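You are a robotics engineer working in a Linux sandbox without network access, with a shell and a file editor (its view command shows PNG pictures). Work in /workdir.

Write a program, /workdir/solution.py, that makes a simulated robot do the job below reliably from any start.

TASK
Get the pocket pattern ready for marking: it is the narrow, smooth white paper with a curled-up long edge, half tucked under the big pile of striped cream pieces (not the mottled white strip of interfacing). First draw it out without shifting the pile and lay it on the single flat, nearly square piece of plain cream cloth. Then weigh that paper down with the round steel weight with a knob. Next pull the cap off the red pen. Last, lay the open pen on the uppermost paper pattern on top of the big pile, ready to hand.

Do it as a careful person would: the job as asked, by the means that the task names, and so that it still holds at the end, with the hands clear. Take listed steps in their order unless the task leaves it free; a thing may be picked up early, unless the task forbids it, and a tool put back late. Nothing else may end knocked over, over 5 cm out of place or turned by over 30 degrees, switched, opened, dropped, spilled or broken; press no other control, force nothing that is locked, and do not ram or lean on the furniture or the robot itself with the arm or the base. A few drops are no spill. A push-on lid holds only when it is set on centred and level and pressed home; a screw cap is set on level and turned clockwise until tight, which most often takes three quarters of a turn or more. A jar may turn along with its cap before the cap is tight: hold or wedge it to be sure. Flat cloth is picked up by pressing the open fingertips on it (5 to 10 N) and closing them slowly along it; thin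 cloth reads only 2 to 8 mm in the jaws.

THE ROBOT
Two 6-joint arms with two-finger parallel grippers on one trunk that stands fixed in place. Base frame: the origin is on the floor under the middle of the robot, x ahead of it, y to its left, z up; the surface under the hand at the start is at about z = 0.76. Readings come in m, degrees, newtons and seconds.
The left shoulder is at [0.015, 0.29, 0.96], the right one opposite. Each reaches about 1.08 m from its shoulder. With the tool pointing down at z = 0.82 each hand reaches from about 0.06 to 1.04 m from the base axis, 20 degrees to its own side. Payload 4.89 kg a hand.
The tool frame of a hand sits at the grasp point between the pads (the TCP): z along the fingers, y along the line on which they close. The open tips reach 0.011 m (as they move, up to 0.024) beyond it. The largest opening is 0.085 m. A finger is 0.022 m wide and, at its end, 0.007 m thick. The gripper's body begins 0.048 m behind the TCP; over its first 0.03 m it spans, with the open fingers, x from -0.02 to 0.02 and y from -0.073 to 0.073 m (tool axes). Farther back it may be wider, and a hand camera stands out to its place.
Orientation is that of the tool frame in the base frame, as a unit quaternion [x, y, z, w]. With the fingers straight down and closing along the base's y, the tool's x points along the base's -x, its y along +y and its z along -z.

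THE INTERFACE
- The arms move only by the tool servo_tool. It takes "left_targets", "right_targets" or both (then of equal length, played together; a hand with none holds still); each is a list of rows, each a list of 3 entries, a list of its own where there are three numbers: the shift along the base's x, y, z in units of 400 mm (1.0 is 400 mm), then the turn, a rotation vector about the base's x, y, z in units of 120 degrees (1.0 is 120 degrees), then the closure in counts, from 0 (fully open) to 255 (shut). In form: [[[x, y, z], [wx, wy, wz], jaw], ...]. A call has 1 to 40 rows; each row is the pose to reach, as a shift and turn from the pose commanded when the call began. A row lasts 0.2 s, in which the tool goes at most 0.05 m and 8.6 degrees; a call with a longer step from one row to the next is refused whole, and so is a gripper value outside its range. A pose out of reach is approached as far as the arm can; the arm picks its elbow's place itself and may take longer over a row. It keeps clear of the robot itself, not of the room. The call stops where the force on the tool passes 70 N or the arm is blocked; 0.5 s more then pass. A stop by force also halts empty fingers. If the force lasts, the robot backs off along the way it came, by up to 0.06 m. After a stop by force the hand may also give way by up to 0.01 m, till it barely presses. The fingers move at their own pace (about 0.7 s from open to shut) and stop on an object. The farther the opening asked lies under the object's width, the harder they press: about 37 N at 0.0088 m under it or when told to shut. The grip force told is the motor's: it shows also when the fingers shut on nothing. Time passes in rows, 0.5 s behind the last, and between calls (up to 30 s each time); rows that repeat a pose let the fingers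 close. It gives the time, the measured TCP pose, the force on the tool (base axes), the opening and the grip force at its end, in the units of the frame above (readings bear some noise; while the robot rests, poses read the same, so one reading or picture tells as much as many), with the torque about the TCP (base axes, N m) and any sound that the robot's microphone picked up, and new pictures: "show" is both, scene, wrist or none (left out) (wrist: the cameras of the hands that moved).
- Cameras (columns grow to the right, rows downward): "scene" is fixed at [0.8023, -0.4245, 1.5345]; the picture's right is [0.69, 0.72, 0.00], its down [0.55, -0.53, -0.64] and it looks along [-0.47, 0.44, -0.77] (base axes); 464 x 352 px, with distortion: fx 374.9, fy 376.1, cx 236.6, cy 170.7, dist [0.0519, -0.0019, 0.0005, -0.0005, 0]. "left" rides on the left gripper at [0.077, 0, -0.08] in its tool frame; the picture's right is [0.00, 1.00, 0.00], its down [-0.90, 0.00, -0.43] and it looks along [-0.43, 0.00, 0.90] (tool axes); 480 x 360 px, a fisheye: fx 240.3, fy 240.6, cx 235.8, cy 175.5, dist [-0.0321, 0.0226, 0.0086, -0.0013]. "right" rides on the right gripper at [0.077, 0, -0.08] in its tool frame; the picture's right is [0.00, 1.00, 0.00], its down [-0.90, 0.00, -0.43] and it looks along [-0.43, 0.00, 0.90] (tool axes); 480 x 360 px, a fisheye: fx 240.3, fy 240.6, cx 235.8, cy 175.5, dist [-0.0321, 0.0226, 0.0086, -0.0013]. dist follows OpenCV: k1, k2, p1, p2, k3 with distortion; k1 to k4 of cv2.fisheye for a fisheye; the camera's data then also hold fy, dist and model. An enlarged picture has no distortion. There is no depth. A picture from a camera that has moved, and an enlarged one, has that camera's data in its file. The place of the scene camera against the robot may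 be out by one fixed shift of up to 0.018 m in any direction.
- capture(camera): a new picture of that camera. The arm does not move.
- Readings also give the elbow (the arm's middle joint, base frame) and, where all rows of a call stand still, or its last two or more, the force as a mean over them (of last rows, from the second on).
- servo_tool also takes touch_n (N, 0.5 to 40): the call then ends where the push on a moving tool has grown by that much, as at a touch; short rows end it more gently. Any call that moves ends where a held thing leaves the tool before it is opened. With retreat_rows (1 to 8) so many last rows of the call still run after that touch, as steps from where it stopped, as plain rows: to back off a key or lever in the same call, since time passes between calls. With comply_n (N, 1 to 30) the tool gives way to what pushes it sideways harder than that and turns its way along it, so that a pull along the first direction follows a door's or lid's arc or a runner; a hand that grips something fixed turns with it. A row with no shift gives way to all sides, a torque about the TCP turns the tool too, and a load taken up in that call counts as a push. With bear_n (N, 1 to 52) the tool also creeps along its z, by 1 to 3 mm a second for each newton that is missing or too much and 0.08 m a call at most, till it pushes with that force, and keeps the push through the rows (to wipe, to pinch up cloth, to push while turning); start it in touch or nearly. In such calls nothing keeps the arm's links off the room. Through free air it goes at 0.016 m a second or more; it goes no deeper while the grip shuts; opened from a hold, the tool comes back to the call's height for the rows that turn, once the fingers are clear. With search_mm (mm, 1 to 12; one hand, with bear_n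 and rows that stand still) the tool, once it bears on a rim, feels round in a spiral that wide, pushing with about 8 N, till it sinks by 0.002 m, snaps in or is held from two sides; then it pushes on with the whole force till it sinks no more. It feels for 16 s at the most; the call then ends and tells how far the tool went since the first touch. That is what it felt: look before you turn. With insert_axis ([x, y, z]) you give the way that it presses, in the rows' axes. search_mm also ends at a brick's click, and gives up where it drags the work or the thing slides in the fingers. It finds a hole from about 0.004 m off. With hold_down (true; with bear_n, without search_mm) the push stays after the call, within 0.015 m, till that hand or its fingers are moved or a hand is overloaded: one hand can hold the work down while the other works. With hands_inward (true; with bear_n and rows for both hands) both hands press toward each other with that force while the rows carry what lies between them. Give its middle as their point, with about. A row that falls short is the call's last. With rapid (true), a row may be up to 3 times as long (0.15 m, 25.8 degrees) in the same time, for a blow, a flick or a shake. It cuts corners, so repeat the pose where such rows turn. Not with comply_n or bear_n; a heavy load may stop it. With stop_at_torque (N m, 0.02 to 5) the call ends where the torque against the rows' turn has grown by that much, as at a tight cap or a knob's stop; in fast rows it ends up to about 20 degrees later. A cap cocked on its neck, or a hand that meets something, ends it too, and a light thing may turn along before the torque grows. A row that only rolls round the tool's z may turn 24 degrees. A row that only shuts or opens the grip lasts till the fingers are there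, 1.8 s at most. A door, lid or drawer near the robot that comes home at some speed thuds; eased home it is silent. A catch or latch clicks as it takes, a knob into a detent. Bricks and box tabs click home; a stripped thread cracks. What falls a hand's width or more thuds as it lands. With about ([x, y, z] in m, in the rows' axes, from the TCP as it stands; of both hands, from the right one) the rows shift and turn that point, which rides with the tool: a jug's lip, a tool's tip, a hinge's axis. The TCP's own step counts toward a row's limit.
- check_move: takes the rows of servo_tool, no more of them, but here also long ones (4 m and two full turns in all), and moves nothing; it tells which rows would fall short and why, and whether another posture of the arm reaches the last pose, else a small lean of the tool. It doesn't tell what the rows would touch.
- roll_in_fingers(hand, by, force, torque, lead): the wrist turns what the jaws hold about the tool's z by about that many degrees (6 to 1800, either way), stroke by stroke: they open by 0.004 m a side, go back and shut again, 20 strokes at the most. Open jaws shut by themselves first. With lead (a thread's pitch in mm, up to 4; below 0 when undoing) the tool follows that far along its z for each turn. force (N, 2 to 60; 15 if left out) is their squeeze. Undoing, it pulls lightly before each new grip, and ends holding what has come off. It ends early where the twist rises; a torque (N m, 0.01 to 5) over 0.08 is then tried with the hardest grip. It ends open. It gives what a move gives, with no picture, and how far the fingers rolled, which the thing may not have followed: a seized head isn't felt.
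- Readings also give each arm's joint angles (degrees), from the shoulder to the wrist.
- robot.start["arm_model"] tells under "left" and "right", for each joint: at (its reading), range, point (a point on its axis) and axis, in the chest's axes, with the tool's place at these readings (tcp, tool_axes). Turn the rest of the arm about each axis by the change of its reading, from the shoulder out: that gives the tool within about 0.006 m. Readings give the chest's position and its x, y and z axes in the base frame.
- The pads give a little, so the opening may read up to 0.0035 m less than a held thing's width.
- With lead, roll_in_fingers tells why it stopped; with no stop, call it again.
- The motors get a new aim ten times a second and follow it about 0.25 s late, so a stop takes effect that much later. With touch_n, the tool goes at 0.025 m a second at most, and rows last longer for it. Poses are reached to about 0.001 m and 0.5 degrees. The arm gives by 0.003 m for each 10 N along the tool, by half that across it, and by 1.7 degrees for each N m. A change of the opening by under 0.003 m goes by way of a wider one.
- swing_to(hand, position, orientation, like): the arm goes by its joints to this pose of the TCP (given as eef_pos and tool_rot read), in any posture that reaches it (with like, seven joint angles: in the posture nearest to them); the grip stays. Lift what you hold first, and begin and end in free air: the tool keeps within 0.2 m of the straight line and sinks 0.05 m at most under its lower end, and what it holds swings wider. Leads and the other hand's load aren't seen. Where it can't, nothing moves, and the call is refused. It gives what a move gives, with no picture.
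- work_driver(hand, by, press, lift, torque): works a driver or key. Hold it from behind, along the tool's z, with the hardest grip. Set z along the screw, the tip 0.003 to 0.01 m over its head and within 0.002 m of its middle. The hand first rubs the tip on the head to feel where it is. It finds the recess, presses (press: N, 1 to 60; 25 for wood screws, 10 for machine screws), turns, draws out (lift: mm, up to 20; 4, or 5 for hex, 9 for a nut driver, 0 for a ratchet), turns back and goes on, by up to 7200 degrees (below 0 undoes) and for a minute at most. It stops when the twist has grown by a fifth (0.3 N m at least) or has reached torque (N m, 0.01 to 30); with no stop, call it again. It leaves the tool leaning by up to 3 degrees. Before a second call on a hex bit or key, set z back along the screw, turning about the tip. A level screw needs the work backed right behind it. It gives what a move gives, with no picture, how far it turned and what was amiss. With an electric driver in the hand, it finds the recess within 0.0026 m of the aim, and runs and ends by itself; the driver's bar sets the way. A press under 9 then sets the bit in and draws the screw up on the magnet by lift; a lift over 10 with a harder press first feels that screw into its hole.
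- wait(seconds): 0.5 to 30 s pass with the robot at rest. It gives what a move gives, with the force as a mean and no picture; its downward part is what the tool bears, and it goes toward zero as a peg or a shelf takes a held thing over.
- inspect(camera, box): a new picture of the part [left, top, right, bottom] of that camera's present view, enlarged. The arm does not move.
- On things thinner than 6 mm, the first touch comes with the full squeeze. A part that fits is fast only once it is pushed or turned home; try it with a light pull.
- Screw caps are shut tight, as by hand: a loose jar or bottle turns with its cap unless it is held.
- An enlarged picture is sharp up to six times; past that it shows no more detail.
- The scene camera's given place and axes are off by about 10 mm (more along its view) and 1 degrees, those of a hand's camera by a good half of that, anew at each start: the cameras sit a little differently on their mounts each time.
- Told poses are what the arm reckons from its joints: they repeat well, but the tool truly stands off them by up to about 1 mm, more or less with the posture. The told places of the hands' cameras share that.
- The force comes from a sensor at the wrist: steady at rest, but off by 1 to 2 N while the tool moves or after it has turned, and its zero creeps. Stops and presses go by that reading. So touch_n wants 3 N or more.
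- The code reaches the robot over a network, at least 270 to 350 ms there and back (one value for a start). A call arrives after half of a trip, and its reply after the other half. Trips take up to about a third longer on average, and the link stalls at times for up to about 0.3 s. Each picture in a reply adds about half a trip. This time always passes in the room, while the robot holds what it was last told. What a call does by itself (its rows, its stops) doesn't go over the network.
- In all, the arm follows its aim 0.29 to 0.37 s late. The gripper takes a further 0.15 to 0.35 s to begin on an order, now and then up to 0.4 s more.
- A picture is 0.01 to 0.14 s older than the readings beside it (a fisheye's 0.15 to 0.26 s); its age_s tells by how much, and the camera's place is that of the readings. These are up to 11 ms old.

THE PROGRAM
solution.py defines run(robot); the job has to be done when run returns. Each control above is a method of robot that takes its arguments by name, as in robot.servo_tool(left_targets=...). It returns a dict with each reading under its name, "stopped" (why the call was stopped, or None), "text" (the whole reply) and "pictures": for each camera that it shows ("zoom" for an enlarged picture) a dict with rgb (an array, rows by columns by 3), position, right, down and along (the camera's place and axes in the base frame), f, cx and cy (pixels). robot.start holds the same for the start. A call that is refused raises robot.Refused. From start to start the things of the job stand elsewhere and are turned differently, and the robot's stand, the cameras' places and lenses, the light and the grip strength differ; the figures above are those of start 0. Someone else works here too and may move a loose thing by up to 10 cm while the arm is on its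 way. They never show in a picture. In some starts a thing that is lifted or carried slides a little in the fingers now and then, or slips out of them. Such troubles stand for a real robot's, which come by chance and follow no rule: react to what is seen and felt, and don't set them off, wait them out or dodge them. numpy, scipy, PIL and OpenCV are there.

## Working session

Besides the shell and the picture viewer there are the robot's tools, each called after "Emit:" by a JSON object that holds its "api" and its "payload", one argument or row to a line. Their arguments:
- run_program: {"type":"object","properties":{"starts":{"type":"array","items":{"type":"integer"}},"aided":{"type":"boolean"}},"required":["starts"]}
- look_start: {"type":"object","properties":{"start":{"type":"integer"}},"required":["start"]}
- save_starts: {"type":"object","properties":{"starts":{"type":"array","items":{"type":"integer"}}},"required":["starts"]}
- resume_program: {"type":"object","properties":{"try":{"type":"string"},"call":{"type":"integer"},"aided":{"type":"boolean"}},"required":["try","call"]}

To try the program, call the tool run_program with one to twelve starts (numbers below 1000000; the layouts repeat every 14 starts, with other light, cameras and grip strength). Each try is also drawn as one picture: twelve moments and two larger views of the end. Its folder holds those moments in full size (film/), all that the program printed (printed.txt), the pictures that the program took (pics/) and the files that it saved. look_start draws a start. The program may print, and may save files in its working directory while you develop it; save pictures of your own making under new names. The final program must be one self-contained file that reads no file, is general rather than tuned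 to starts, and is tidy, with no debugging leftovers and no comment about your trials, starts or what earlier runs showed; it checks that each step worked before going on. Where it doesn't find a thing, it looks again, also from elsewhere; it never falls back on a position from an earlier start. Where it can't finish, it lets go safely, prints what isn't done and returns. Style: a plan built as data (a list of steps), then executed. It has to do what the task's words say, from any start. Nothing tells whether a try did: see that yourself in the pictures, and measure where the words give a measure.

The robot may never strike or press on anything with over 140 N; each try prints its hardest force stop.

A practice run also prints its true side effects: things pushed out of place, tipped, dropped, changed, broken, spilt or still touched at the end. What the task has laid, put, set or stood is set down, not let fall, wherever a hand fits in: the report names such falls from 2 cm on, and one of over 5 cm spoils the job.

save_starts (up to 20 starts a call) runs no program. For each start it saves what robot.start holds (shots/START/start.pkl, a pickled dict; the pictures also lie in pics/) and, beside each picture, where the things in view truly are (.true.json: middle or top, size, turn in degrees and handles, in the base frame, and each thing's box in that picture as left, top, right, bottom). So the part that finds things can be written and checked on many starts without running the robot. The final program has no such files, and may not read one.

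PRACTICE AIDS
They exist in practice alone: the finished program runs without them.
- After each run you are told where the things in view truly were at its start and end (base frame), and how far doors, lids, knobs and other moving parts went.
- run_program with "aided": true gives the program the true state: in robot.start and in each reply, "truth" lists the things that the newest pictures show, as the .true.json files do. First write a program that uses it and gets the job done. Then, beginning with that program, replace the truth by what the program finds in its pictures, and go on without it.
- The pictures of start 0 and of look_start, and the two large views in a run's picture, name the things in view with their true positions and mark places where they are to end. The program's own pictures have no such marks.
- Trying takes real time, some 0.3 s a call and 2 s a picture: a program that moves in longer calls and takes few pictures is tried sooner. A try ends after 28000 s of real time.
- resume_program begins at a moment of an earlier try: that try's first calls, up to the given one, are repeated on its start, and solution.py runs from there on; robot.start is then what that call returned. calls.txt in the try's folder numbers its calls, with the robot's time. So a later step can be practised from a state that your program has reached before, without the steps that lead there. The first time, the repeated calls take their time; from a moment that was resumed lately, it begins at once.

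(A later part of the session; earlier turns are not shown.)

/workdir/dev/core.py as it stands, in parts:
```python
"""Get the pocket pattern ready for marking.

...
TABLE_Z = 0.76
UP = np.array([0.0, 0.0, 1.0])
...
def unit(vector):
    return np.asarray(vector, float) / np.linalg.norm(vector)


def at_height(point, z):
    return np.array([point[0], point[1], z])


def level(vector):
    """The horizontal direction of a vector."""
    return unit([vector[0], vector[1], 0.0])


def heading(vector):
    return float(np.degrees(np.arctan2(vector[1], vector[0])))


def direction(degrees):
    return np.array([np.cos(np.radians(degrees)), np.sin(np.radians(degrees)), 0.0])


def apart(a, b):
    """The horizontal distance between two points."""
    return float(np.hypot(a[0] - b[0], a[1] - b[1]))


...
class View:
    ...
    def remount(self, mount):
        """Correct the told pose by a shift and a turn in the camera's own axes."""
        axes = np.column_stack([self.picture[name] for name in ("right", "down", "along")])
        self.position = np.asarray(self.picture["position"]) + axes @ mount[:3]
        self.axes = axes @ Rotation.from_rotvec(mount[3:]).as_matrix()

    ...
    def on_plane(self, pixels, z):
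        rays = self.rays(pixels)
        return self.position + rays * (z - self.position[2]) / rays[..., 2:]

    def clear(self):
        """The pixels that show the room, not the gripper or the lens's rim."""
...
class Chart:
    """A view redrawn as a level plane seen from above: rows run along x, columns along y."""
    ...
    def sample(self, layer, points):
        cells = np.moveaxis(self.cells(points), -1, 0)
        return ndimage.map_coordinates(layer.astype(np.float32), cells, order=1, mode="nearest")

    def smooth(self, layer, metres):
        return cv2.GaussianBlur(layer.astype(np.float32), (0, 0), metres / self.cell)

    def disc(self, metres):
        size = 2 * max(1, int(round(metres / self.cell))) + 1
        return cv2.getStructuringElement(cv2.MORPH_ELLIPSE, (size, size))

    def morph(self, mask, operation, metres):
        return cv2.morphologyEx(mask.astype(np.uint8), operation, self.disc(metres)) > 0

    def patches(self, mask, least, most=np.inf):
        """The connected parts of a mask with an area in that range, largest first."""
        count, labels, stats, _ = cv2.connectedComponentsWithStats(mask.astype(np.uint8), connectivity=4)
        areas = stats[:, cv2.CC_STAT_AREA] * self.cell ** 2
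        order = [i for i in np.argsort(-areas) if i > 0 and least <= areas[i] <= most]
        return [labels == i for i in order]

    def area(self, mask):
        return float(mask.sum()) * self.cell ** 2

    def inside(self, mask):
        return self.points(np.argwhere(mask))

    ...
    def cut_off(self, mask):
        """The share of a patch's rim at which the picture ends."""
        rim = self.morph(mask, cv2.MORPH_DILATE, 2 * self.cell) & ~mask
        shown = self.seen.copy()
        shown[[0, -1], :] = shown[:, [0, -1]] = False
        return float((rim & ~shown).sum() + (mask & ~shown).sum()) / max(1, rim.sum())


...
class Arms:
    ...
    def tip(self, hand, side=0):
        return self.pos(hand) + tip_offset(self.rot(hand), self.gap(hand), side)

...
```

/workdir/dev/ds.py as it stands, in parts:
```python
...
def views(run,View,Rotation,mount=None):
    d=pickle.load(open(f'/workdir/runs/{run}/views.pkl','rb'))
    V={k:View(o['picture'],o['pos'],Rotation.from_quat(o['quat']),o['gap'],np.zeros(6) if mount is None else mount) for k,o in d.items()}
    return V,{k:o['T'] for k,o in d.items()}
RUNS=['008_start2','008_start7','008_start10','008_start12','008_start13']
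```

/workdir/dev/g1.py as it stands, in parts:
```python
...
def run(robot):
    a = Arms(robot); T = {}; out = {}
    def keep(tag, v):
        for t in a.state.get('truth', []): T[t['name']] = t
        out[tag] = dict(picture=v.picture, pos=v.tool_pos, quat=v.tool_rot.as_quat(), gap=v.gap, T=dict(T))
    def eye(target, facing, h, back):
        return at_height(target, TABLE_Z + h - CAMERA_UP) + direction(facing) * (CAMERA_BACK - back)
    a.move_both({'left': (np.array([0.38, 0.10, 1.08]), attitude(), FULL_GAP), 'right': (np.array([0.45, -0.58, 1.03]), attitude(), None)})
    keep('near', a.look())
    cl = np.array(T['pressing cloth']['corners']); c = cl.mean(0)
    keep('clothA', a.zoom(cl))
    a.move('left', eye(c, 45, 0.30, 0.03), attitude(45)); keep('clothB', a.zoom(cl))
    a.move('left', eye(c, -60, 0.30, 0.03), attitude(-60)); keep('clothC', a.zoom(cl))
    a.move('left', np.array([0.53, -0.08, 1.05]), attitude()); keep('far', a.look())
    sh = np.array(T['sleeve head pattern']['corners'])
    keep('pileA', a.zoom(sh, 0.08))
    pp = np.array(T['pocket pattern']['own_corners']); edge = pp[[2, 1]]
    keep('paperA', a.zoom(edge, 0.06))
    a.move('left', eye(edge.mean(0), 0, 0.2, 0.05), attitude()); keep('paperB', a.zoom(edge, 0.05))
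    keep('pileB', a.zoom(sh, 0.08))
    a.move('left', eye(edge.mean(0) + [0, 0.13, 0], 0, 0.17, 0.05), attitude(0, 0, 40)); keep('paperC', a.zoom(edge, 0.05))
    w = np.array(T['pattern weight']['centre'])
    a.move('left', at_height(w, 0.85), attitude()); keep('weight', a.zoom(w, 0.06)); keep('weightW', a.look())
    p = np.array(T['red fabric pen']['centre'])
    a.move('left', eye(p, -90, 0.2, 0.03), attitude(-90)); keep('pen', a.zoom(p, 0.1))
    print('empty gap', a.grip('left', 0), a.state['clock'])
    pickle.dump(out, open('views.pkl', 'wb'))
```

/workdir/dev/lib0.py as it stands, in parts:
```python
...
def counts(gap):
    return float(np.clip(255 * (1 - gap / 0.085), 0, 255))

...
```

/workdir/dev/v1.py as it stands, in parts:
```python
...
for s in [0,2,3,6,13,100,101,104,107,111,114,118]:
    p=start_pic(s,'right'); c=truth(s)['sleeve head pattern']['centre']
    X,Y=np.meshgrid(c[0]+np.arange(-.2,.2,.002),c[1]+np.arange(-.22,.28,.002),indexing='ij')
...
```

View /workdir/dev/t.png

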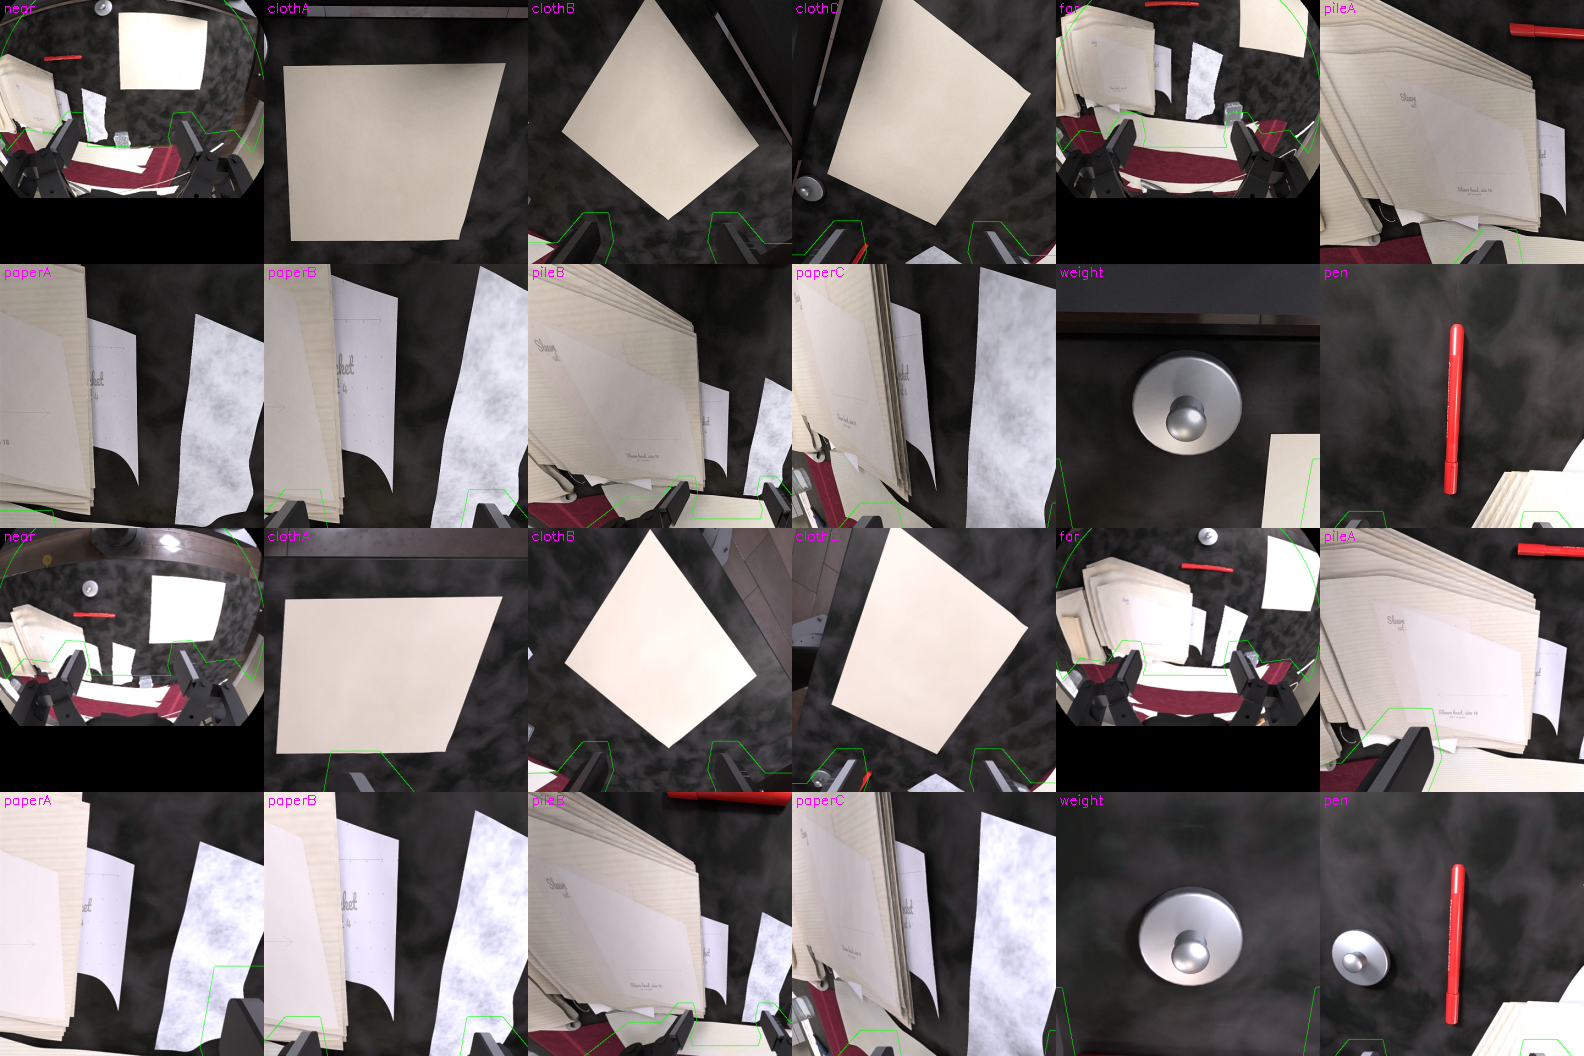

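```bash
cd /workdir; cat > dev/see.py <<'E'


# ---------------------------------------------------------------- finding things

WEIGHT_RADIUS = 0.026
WEIGHT_DISC = 0.009         # thickness of the disc under the knob
PEN_RADIUS = 0.0055
CAP_LENGTH = 0.034


def table_chart(view, z=TABLE_Z, cell=0.002):
    """All that a view shows of the table within reach of the arms."""
    return Chart(view, (0.5, 0.0), 0.6, cell, z)


def bright(chart):
    """The cells that are much lighter than the dark table."""
    if not chart.seen.any():
        return chart.seen
    split, _ = cv2.threshold(chart.grey[chart.seen].astype(np.uint8), 0, 255, cv2.THRESH_OTSU)
    return chart.seen & (chart.grey > np.clip(split, 85, 140))


def tint(chart, blur):
    """How blue rather than yellow each cell is: white paper reads higher than cream cloth."""
    red, green, blue = np.moveaxis(np.log(chart.smooth(chart.rgb, blur) + 5), -1, 0)
    return blue - (red + green) / 2


def rectangle(points):
    """The corners of the smallest rectangle round level points, and its short and long side."""
    box = cv2.minAreaRect(points[:, :2].astype(np.float32))
    return np.array([at_height(corner, points[0, 2]) for corner in cv2.boxPoints(box)]), *sorted(box[1])


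def main_axis(points):
    """The middle of some points and the direction in which they spread most."""
    middle = points.mean(axis=0)
    return middle, np.linalg.svd(points - middle, full_matrices=False)[2][0]


def trace_edge(view, start, end, outward, reach):
    """The pixels of a light sheet's edge on the dark table, sought near a line."""
    across = np.linspace(-reach, reach, 121)
    line = start + np.linspace(0.08, 0.92, 40)[:, None] * (end - start)
    where = view.pixels(line[:, None] + across[:, None] * outward).astype(np.float32)
    grey = cv2.remap(view.rgb.mean(axis=2).astype(np.float32), where, None, cv2.INTER_LINEAR)
    shown = cv2.remap(view.clear(), where, None, cv2.INTER_NEAREST).all(axis=1)
    fall = -ndimage.gaussian_filter1d(grey, 2.0, axis=1, order=1)
    fall = np.maximum(fall - 0.5 * fall.max(axis=1, keepdims=True), 0) + 1e-9
    offset = fall @ across / fall.sum(axis=1)
    good = shown & (grey[:, :10].mean(axis=1) - grey[:, -10:].mean(axis=1) > 35)
    return view.pixels(line[good] + offset[good, None] * outward)


def find_cloth(view):
    """The corners of the flat, nearly square cloth."""
    chart = table_chart(view, cell=0.003)
    sheets = chart.morph(ndimage.binary_fill_holes(bright(chart)), cv2.MORPH_OPEN, 0.03)
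    for patch in chart.patches(sheets, 0.03, 0.14):
        corners, short, long = rectangle(chart.inside(patch))
        if chart.area(patch) > 0.88 * short * long and long < 1.35 * short and chart.cut_off(patch) < 0.25:
            return corners
    return None


def fit_mount(views, corners):
    """The correction of the camera's mount that makes all views agree on the cloth's edges.

    Returns it with the remaining disagreement in metres.
    """
    sides = []
    for start, end in zip(corners, np.roll(corners, -1, axis=0)):
        middle, along = (start + end) / 2, unit(end - start)
        outward = unit(middle - corners.mean(axis=0))
        sides.append((middle, along, outward, [trace_edge(view, start, end, outward, 0.025) for view in views]))

    def misses(guess):
        for view in views:
            view.remount(guess[:6])
        parts = [guess[:6] / ([0.006] * 3 + [0.01] * 3) * 0.001]
        for (middle, along, outward, traces), (offset, slope) in zip(sides, guess[6:].reshape(4, 2)):
            for view, pixels in zip(views, traces):
                points = view.on_plane(pixels, TABLE_Z + 0.0005) - middle
                parts.append(points @ outward - offset - slope * (points @ along))
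        return np.concatenate(parts)

    guess = least_squares(misses, np.zeros(14), loss="soft_l1", f_scale=0.002).x
    guess = least_squares(misses, guess, loss="cauchy", f_scale=0.0005).x
    left = np.abs(misses(guess)[6:])
    return guess[:6], float(np.quantile(left, 0.8)) if len(left) > 80 * len(views) else np.inf


def white_sheets(chart):
    """The patches of white paper, and the mask of all that is light."""
    light = bright(chart)
    core = chart.morph(light, cv2.MORPH_ERODE, 0.004)
    if chart.area(core) < 0.002:
        return [], light
    shade = tint(chart, 0.0015)
    whitest = np.quantile(shade[core], 1 - 0.001 / chart.area(core))
    white = ndimage.binary_fill_holes(chart.morph(light & (shade > whitest - 0.06), cv2.MORPH_CLOSE, 0.002))
    return chart.patches(chart.morph(white, cv2.MORPH_OPEN, chart.cell), 0.002, 0.03), light


def mottling(chart, patch):
    """How much the lightness of a sheet wavers over a few millimetres."""
    inner = chart.morph(patch, cv2.MORPH_ERODE, 0.008)
    if not inner.any():
        return np.inf
    fine, coarse = chart.smooth(chart.grey, 0.0015), chart.smooth(chart.grey, 0.004)
    return float(np.median(np.abs(fine / coarse.clip(1) - 1)[inner]))


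def longest_side(points, tolerance):
    """The two ends of the longest straight run among the points of an outline."""
    angles = np.radians(np.arange(0, 180, 0.5))
    depths = np.column_stack([np.cos(angles), np.sin(angles)]) @ points[:, :2].T
    tallies = [np.histogram(row, np.arange(row.min(), row.max() + 3 * tolerance, tolerance)) for row in depths]
    pairs = [counts[1:] + counts[:-1] for counts, _ in tallies]
    best = int(np.argmax([pair.max() for pair in pairs]))
    near = np.abs(depths[best] - tallies[best][1][pairs[best].argmax() + 1]) <= tolerance
    for _ in range(2):
        middle, along = main_axis(points[near])
        near = np.abs((points - middle) @ np.cross(UP, along)) <= tolerance
    span = (points[near] - middle) @ along
    return middle + span.min() * along, middle + span.max() * along


@dataclass
class Paper:
    """The pocket pattern as far as it shows, and its long free edge."""
    outline: np.ndarray
    start: np.ndarray
    end: np.ndarray

    @property
    def outward(self):
        across = np.cross(UP, level(self.end - self.start))
        return across * np.sign(across @ (self.start - self.outline.mean(axis=0)))


def find_paper(view, near=None):
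    """The smooth white paper with a long straight edge towards the table."""
    z = TABLE_Z + 0.004
    chart = table_chart(view, z, 0.0015) if near is None else Chart(view, near, 0.17, 0.0007, z)
    sheets, light = white_sheets(chart)
    free = chart.morph(chart.seen & ~light, cv2.MORPH_DILATE, 0.003)
    found = []
    for patch in sheets:
        outline = chart.outline(patch)
        rim = outline[chart.sample(free, outline) > 0.5]
        if len(rim) < 20 or chart.area(patch) > 0.0145 or chart.cut_off(patch) > 0.05:
            continue
        paper = Paper(outline, *longest_side(rim, 0.0015))
        width = -((outline - paper.start) @ paper.outward).min()
        if 0.12 < apart(paper.start, paper.end) < 0.19 and 0.02 < width < 0.09:
            found.append((mottling(chart, patch), paper))
    return min(found, key=lambda pair: pair[0])[1] if found else None


def edge_in_space(views, papers):
    """The paper with its free edge at its true heights, the higher end first.

    The edge is where the planes through it and through two places of the camera meet.
    """
    normals = []
    for view, paper in zip(views, papers):
        rays = view.rays(trace_edge(view, paper.start, paper.end, paper.outward, 0.006))
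        if len(rays) < 15:
            return None
        normals.append(np.linalg.svd(rays)[2][2])
    above, aside = views
    ends = []
    for end in (papers[0].start, papers[0].end):
        ray = unit(end - above.position)
        ray -= (ray @ normals[0]) * normals[0]
        ends.append(above.position + ray * ((aside.position - above.position) @ normals[1]) / (ray @ normals[1]))
    if not all(-0.004 < end[2] - TABLE_Z < 0.035 for end in ends):
        return None
    return Paper(papers[0].outline, *sorted(ends, key=lambda end: -end[2]))


def find_top_pattern(view, z):
    """The points of the uppermost pattern on the pile, which hides most of the cream under it."""
    chart = table_chart(view, z)
    light = chart.morph(bright(chart), cv2.MORPH_CLOSE, 0.004)
    pile = chart.patches(chart.morph(light, cv2.MORPH_OPEN, 0.06), 0.05)
    if not pile:
        return None
    core = chart.morph(pile[0], cv2.MORPH_ERODE, 0.006)
    shade = tint(chart, 0.004)
    cream = np.quantile(shade[core], 0.15)
    broad = cv2.erode(np.where(core, shade, cream).astype(np.float32), chart.disc(0.04))
    spot = np.unravel_index(broad.argmax(), broad.shape)
    top = np.median(shade[np.linalg.norm(np.moveaxis(np.indices(shade.shape), 0, -1) - spot, axis=-1)
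                          < 0.04 / chart.cell])
    if top - cream < 0.025:
        return None
    covered = core & (shade > top - 0.24 * (top - cream)) & (shade < top + 0.6 * (top - cream))
    covered = ndimage.binary_fill_holes(chart.morph(covered, cv2.MORPH_CLOSE, 0.004))
    for patch in chart.patches(chart.morph(covered, cv2.MORPH_OPEN, 0.025), 0.012, 0.05):
        if patch[spot]:
            return chart.inside(patch)
    return None


def find_weight(view, near=None, base=TABLE_Z):
    """The middle of the weight's foot, found by the round rim of its disc."""
    z = base + WEIGHT_DISC
    chart = table_chart(view, z) if near is None else Chart(view, near, 0.13, 0.001, z)
    shade = np.log(chart.smooth(chart.grey, chart.cell) + 20)
    slopes = np.gradient(shade)
    radius = WEIGHT_RADIUS / chart.cell
    spokes = [direction(angle)[:2] for angle in range(0, 360, 12)]
    rims = []
    for spoke in spokes:
        steep = np.abs(slopes[0] * spoke[0] + slopes[1] * spoke[1]) - np.abs(slopes[0] * spoke[1] - slopes[1] * spoke[0])
        steep = cv2.dilate(np.where(chart.seen, steep, 0).astype(np.float32), chart.disc(0.002))
        rims.append(cv2.warpAffine(steep, np.float32([[1, 0, -radius * spoke[1]], [0, 1, -radius * spoke[0]]]),
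                                   steep.shape[::-1]))
    score = np.sort(rims, axis=0)[5:15].mean(axis=0) * chart.seen
    spot = np.unravel_index(score.argmax(), score.shape)
    middle = chart.points(spot)
    find_weight.score = score[spot]
    if score[spot] < 0.03:
        return None
    spokes = np.array([direction(angle) for angle in range(0, 360, 5)])
    radii = np.arange(WEIGHT_RADIUS - 0.004, WEIGHT_RADIUS + 0.004, 0.00025)
    for _ in range(3):
        profile = chart.sample(shade, middle + spokes[:, None] * radii[:, None])
        rim = middle + spokes * radii[np.abs(np.gradient(profile, axis=1)).argmax(axis=1), None]
        fit = least_squares(lambda c: np.linalg.norm(rim[:, :2] - c[:2], axis=1) - c[2],
                            [*middle[:2], WEIGHT_RADIUS], loss="cauchy", f_scale=0.0005)
        middle = at_height(fit.x, z)
    return at_height(middle, base)


@dataclass
class Stick:
    """The pen or its cap; along points to the pen's cap or tip."""
    middle: np.ndarray
    along: np.ndarray
    length: float


def red_sticks(view, near=None, base=TABLE_Z):
    """The slim bright red things in a view, longest first."""
    z = base + PEN_RADIUS
    chart = table_chart(view, z, 0.0015) if near is None else Chart(view, near, 0.15, 0.0005, z)
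    red, green, blue = np.moveaxis(chart.smooth(chart.rgb, chart.cell), -1, 0)
    redness = np.where(red > 1.35 * np.maximum(green, blue), red - np.maximum(green, blue), 0)
    sticks = []
    for blob in chart.patches(chart.morph(chart.seen & (redness > 25), cv2.MORPH_CLOSE, 0.002), 0.0002, 0.0045):
        peak = np.quantile(redness[blob], 0.9)
        patch = ndimage.binary_fill_holes(chart.morph(blob & (redness > 0.4 * peak), cv2.MORPH_CLOSE, 0.002))
        points = chart.inside(patch)
        middle, along = main_axis(points)
        span, side = (points - middle) @ along, (points - middle) @ np.cross(UP, along)
        length = np.ptp(span)
        if peak < 70 or not 0.022 < length < 0.18 or np.ptp(side) > 0.026 or chart.cut_off(patch) > 0.03:
            continue

        def width(depths):
            return ((depths > 0.012) & (depths < 0.028)).sum()

        middle = middle + along * (span.min() + span.max()) / 2
        wider_end = 1 if width(span.max() - span) >= width(span - span.min()) else -1
        red_sticks.ratio = width(span.max() - span) / max(1, width(span - span.min()))
        sticks.append(Stick(middle, along * wider_end, float(length)))
    return sorted(sticks, key=lambda stick: -stick.length)


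def find_pen(view, near=None, base=TABLE_Z):
    sticks = red_sticks(view, near, base)
    return sticks[0] if sticks and sticks[0].length > 0.11 else None
E
cat > dev/v3.py <<'E'
import sys,time; sys.path.insert(0,'dev')
from ds import *
exec(open('dev/core.py').read()+open('dev/see.py').read())
np.set_printoptions(precision=1,suppress=True,linewidth=200)
mm=lambda a:None if a is None else np.asarray(a)*1000
for r in RUNS:
    V,TT=views(r,View,Rotation); T=TT['pen']; t0=time.time()
    cl=find_cloth(V['near'])
    m,res=fit_mount([V['clothA'],V['clothB'],V['clothC']],cl)
    for v in V.values(): v.remount(m)
    print(r,'mount',mm(m[:3]),np.degrees(m[3:]),'res %.2f'%(res*1e3),'cloth',[mm(None if (c:=find_cloth(V[k])) is None else c.mean(0)-np.mean(T['pressing cloth']['corners'],0)) for k in ('near','clothA')])
    pp=np.array(T['pocket pattern']['own_corners'])
    rough=[find_paper(V[k]) for k in ('near','far','paperA','pileA','pileB')]
    print('  rough',[None if p is None else mm((p.start+p.end-pp[1]-pp[2])/2)[:2] for p in rough])
    near=pp[1:3].mean(0)
    ps=[find_paper(V[k],near) for k in ('paperB','paperC')]
    e=edge_in_space([V['paperB'],V['paperC']],ps)
    print('  edge',mm(e.start-pp[2]),mm(e.end-pp[1]),e.outward)
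    sh=T['sleeve head pattern']
    print('  top',[None if (p:=find_top_pattern(V[k],.783)) is None else (mm(p.mean(0)-sh['centre'])[:2],len(p)*4) for k in ('far','pileA','pileB')])
    w=T['pattern weight']['centre']
    print('  weight',[(None if (p:=find_weight(V[k],n)) is None else mm(p-w)[:2],round(float(find_weight.score),3)) for k,n in (('near',None),('far',None),('pileA',None),('weight',w),('weightW',w),('weightW',None))])
    c=np.array(T['red fabric pen']['centre'])+[0,-.004,0]
    print('  pen',[None if (p:=find_pen(V[k],n)) is None else (mm(p.middle-c)[:2],round(heading(p.along),1),round(p.length*1e3),round(float(red_sticks.ratio),2)) for k,n in (('near',None),('far',None),('pen',c))],'%.1fs'%(time.time()-t0))
E
python3 dev/v3.py 2>&1 | sed 's/array//g'
```

```text
008_start2 mount [-0.4 -1.5  2.8] [-0.1 -0.6 -0.5] res 0.14 cloth [([-1.1, -1.2, -0.5]), ([ 0.8, -0.3, -0.5])]
  rough [None, None, ([-7. , -1.1]), ([-6.2, -1.1]), ([-8.5, -0.8])]
  edge [-0.8 -0.2  0.7] [-6.6 -0.2  1.1] [ 0.  1. -0.]
  top [(([-2.9, -2.1]), 25676), (([-3.3, -4.3]), 26628), (([-7.6,  1.2]), 23724)]
  weight [(([-1.9, -1.6]), 0.345), (([ 391.2, -295.5]), 0.124), (([ 391.2, -294.4]), 0.109), (([ 0.5, -0.2]), 0.416), (([ 0.1, -0.6]), 0.417), (([-0.1, -0.6]), 0.437)]
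  pen [(([-2. , -4.2]), -92.4, 149, 1.07), (([-1.4, -2. ]), -92.7, 144, 0.87), (([-1., -2.]), -92.7, 147, 1.21)] 9.7s
008_start7 mount [3.  2.4 8.4] [ 0.2 -0.4 -0.7] res 0.14 cloth [([ 0.5, -0. , -0.5]), ([ 1.2,  0.8, -0.5])]
  rough [None, ([-5. , -0.4]), ([-6.5,  0.1]), ([-5.7,  0.2]), ([-6.5,  0.3])]
  edge [0.8 0.8 1. ] [-7.5  1.3  1.4] [ 0.  1. -0.]
  top [(([-2.9, -2.2]), 27256), (([-2. , -1.5]), 26824), (([-5.8, -3.8]), 25712)]
  weight [(([0.2, 0.1]), 0.36), (([ 440.4, -517.4]), 0.132), (([ 440.2, -516.2]), 0.127), (([1.1, 0.7]), 0.379), (([0.7, 0.4]), 0.386), (([0.6, 0.6]), 0.401)]
  pen [(([-0.4, -2.7]), -92.5, 149, 1.0), (([-0. , -0.5]), -92.6, 144, 0.9), (([ 0.9, -1. ]), -92.5, 146, 0.85)] 10.5s
008_start10 mount [ 4.4 -1.5  7.3] [0.  1.  0.1] res 0.14 cloth [([-1. , -1. , -0.5]), ([ 0.1, -0.2, -0.5])]
  rough [None, ([-5.2, -1.4]), ([-6., -1.]), ([-6. , -0.7]), ([-4.5, -1.2])]
  edge [ 0.  -0.2  1. ] [-7.2 -0.4  1. ] [ 0.  1. -0.]
  top [(([-23.7,  -4.6]), 20368), (([-23.2,  -4.9]), 19912), (([-3. , -2.9]), 25252)]
  weight [(([-0.2, -1.5]), 0.329), (([ 424. , -411.8]), 0.078), (([ 424. , -409.5]), 0.093), (([ 0.8, -0.5]), 0.334), (([ 0.2, -0.9]), 0.32), (([-0.1, -0.9]), 0.352)]
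  pen [(([-0.5, -3.5]), -92.0, 150, 1.1), (([-0.6, -2. ]), -92.4, 144, 0.81), (([-0.6, -2.7]), -92.4, 147, 0.82)] 7.2s
008_start12 mount [ 2.6  1.4 11.4] [-0.3  0.4 -0.5] res 0.12 cloth [([-1.8,  0.8, -0.5]), ([ 0.7,  0.7, -0.5])]
  rough [None, ([-8. , -0.6]), ([-4.2, -0.4]), ([-5.7, -0.1]), ([-4.2, -0.3])]
  edge [0.7 0.3 0.6] [-9.8  0.6  0.7] [ 0.  1. -0.]
  top [(([-3.2, -2.1]), 26312), (([-2.5, -1.5]), 26588), (([-4.5, -2.4]), 25044)]
  weight [(([-0.9, -0.4]), 0.361), (([-0.3, -0.2]), 0.374), (([ 223.1, -480.6]), 0.125), (([0.7, 0.1]), 0.363), (([ 0.6, -0.4]), 0.339), (([ 0.2, -0.2]), 0.375)]
  pen [(([-1. , -2.4]), -92.7, 147, 1.05), None, (([-0.3, -1.7]), -92.6, 147, 1.21)] 8.8s
008_start13 mount [-0.3 -1.7 -2.2] [-0.2 -0.1 -0.4] res 0.13 cloth [([ 0.2, -1.3, -0.5]), ([ 1.8,  1.8, -0.5])]
  rough [None, None, ([-4.5, -0.2]), ([-5.2, -0.1]), ([-6.7, -0.3])]
  edge [0.5 0.1 0.6] [-7.2  0.3  1. ] [ 0.  1. -0.]
  top [(([-10.4,  19.8]), 36604), (([-3.2, -1.1]), 26812), (([-3.9, -4.7]), 26200)]
  weight [(([ 0.4, -0.8]), 0.31), (([ 0.3, -0.5]), 0.305), (([ 381.1, -372.4]), 0.104), (([ 1.1, -0.3]), 0.325), (([ 0.9, -0.6]), 0.311), (([ 0.7, -0.7]), 0.347)]
  pen [(([ 0.1, -2.3]), -92.5, 146, 0.83), (([-0.2, -0.7]), -92.6, 146, 0.89), (([ 0.1, -2. ]), -92.6, 147, 0.82)] 8.3s
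```

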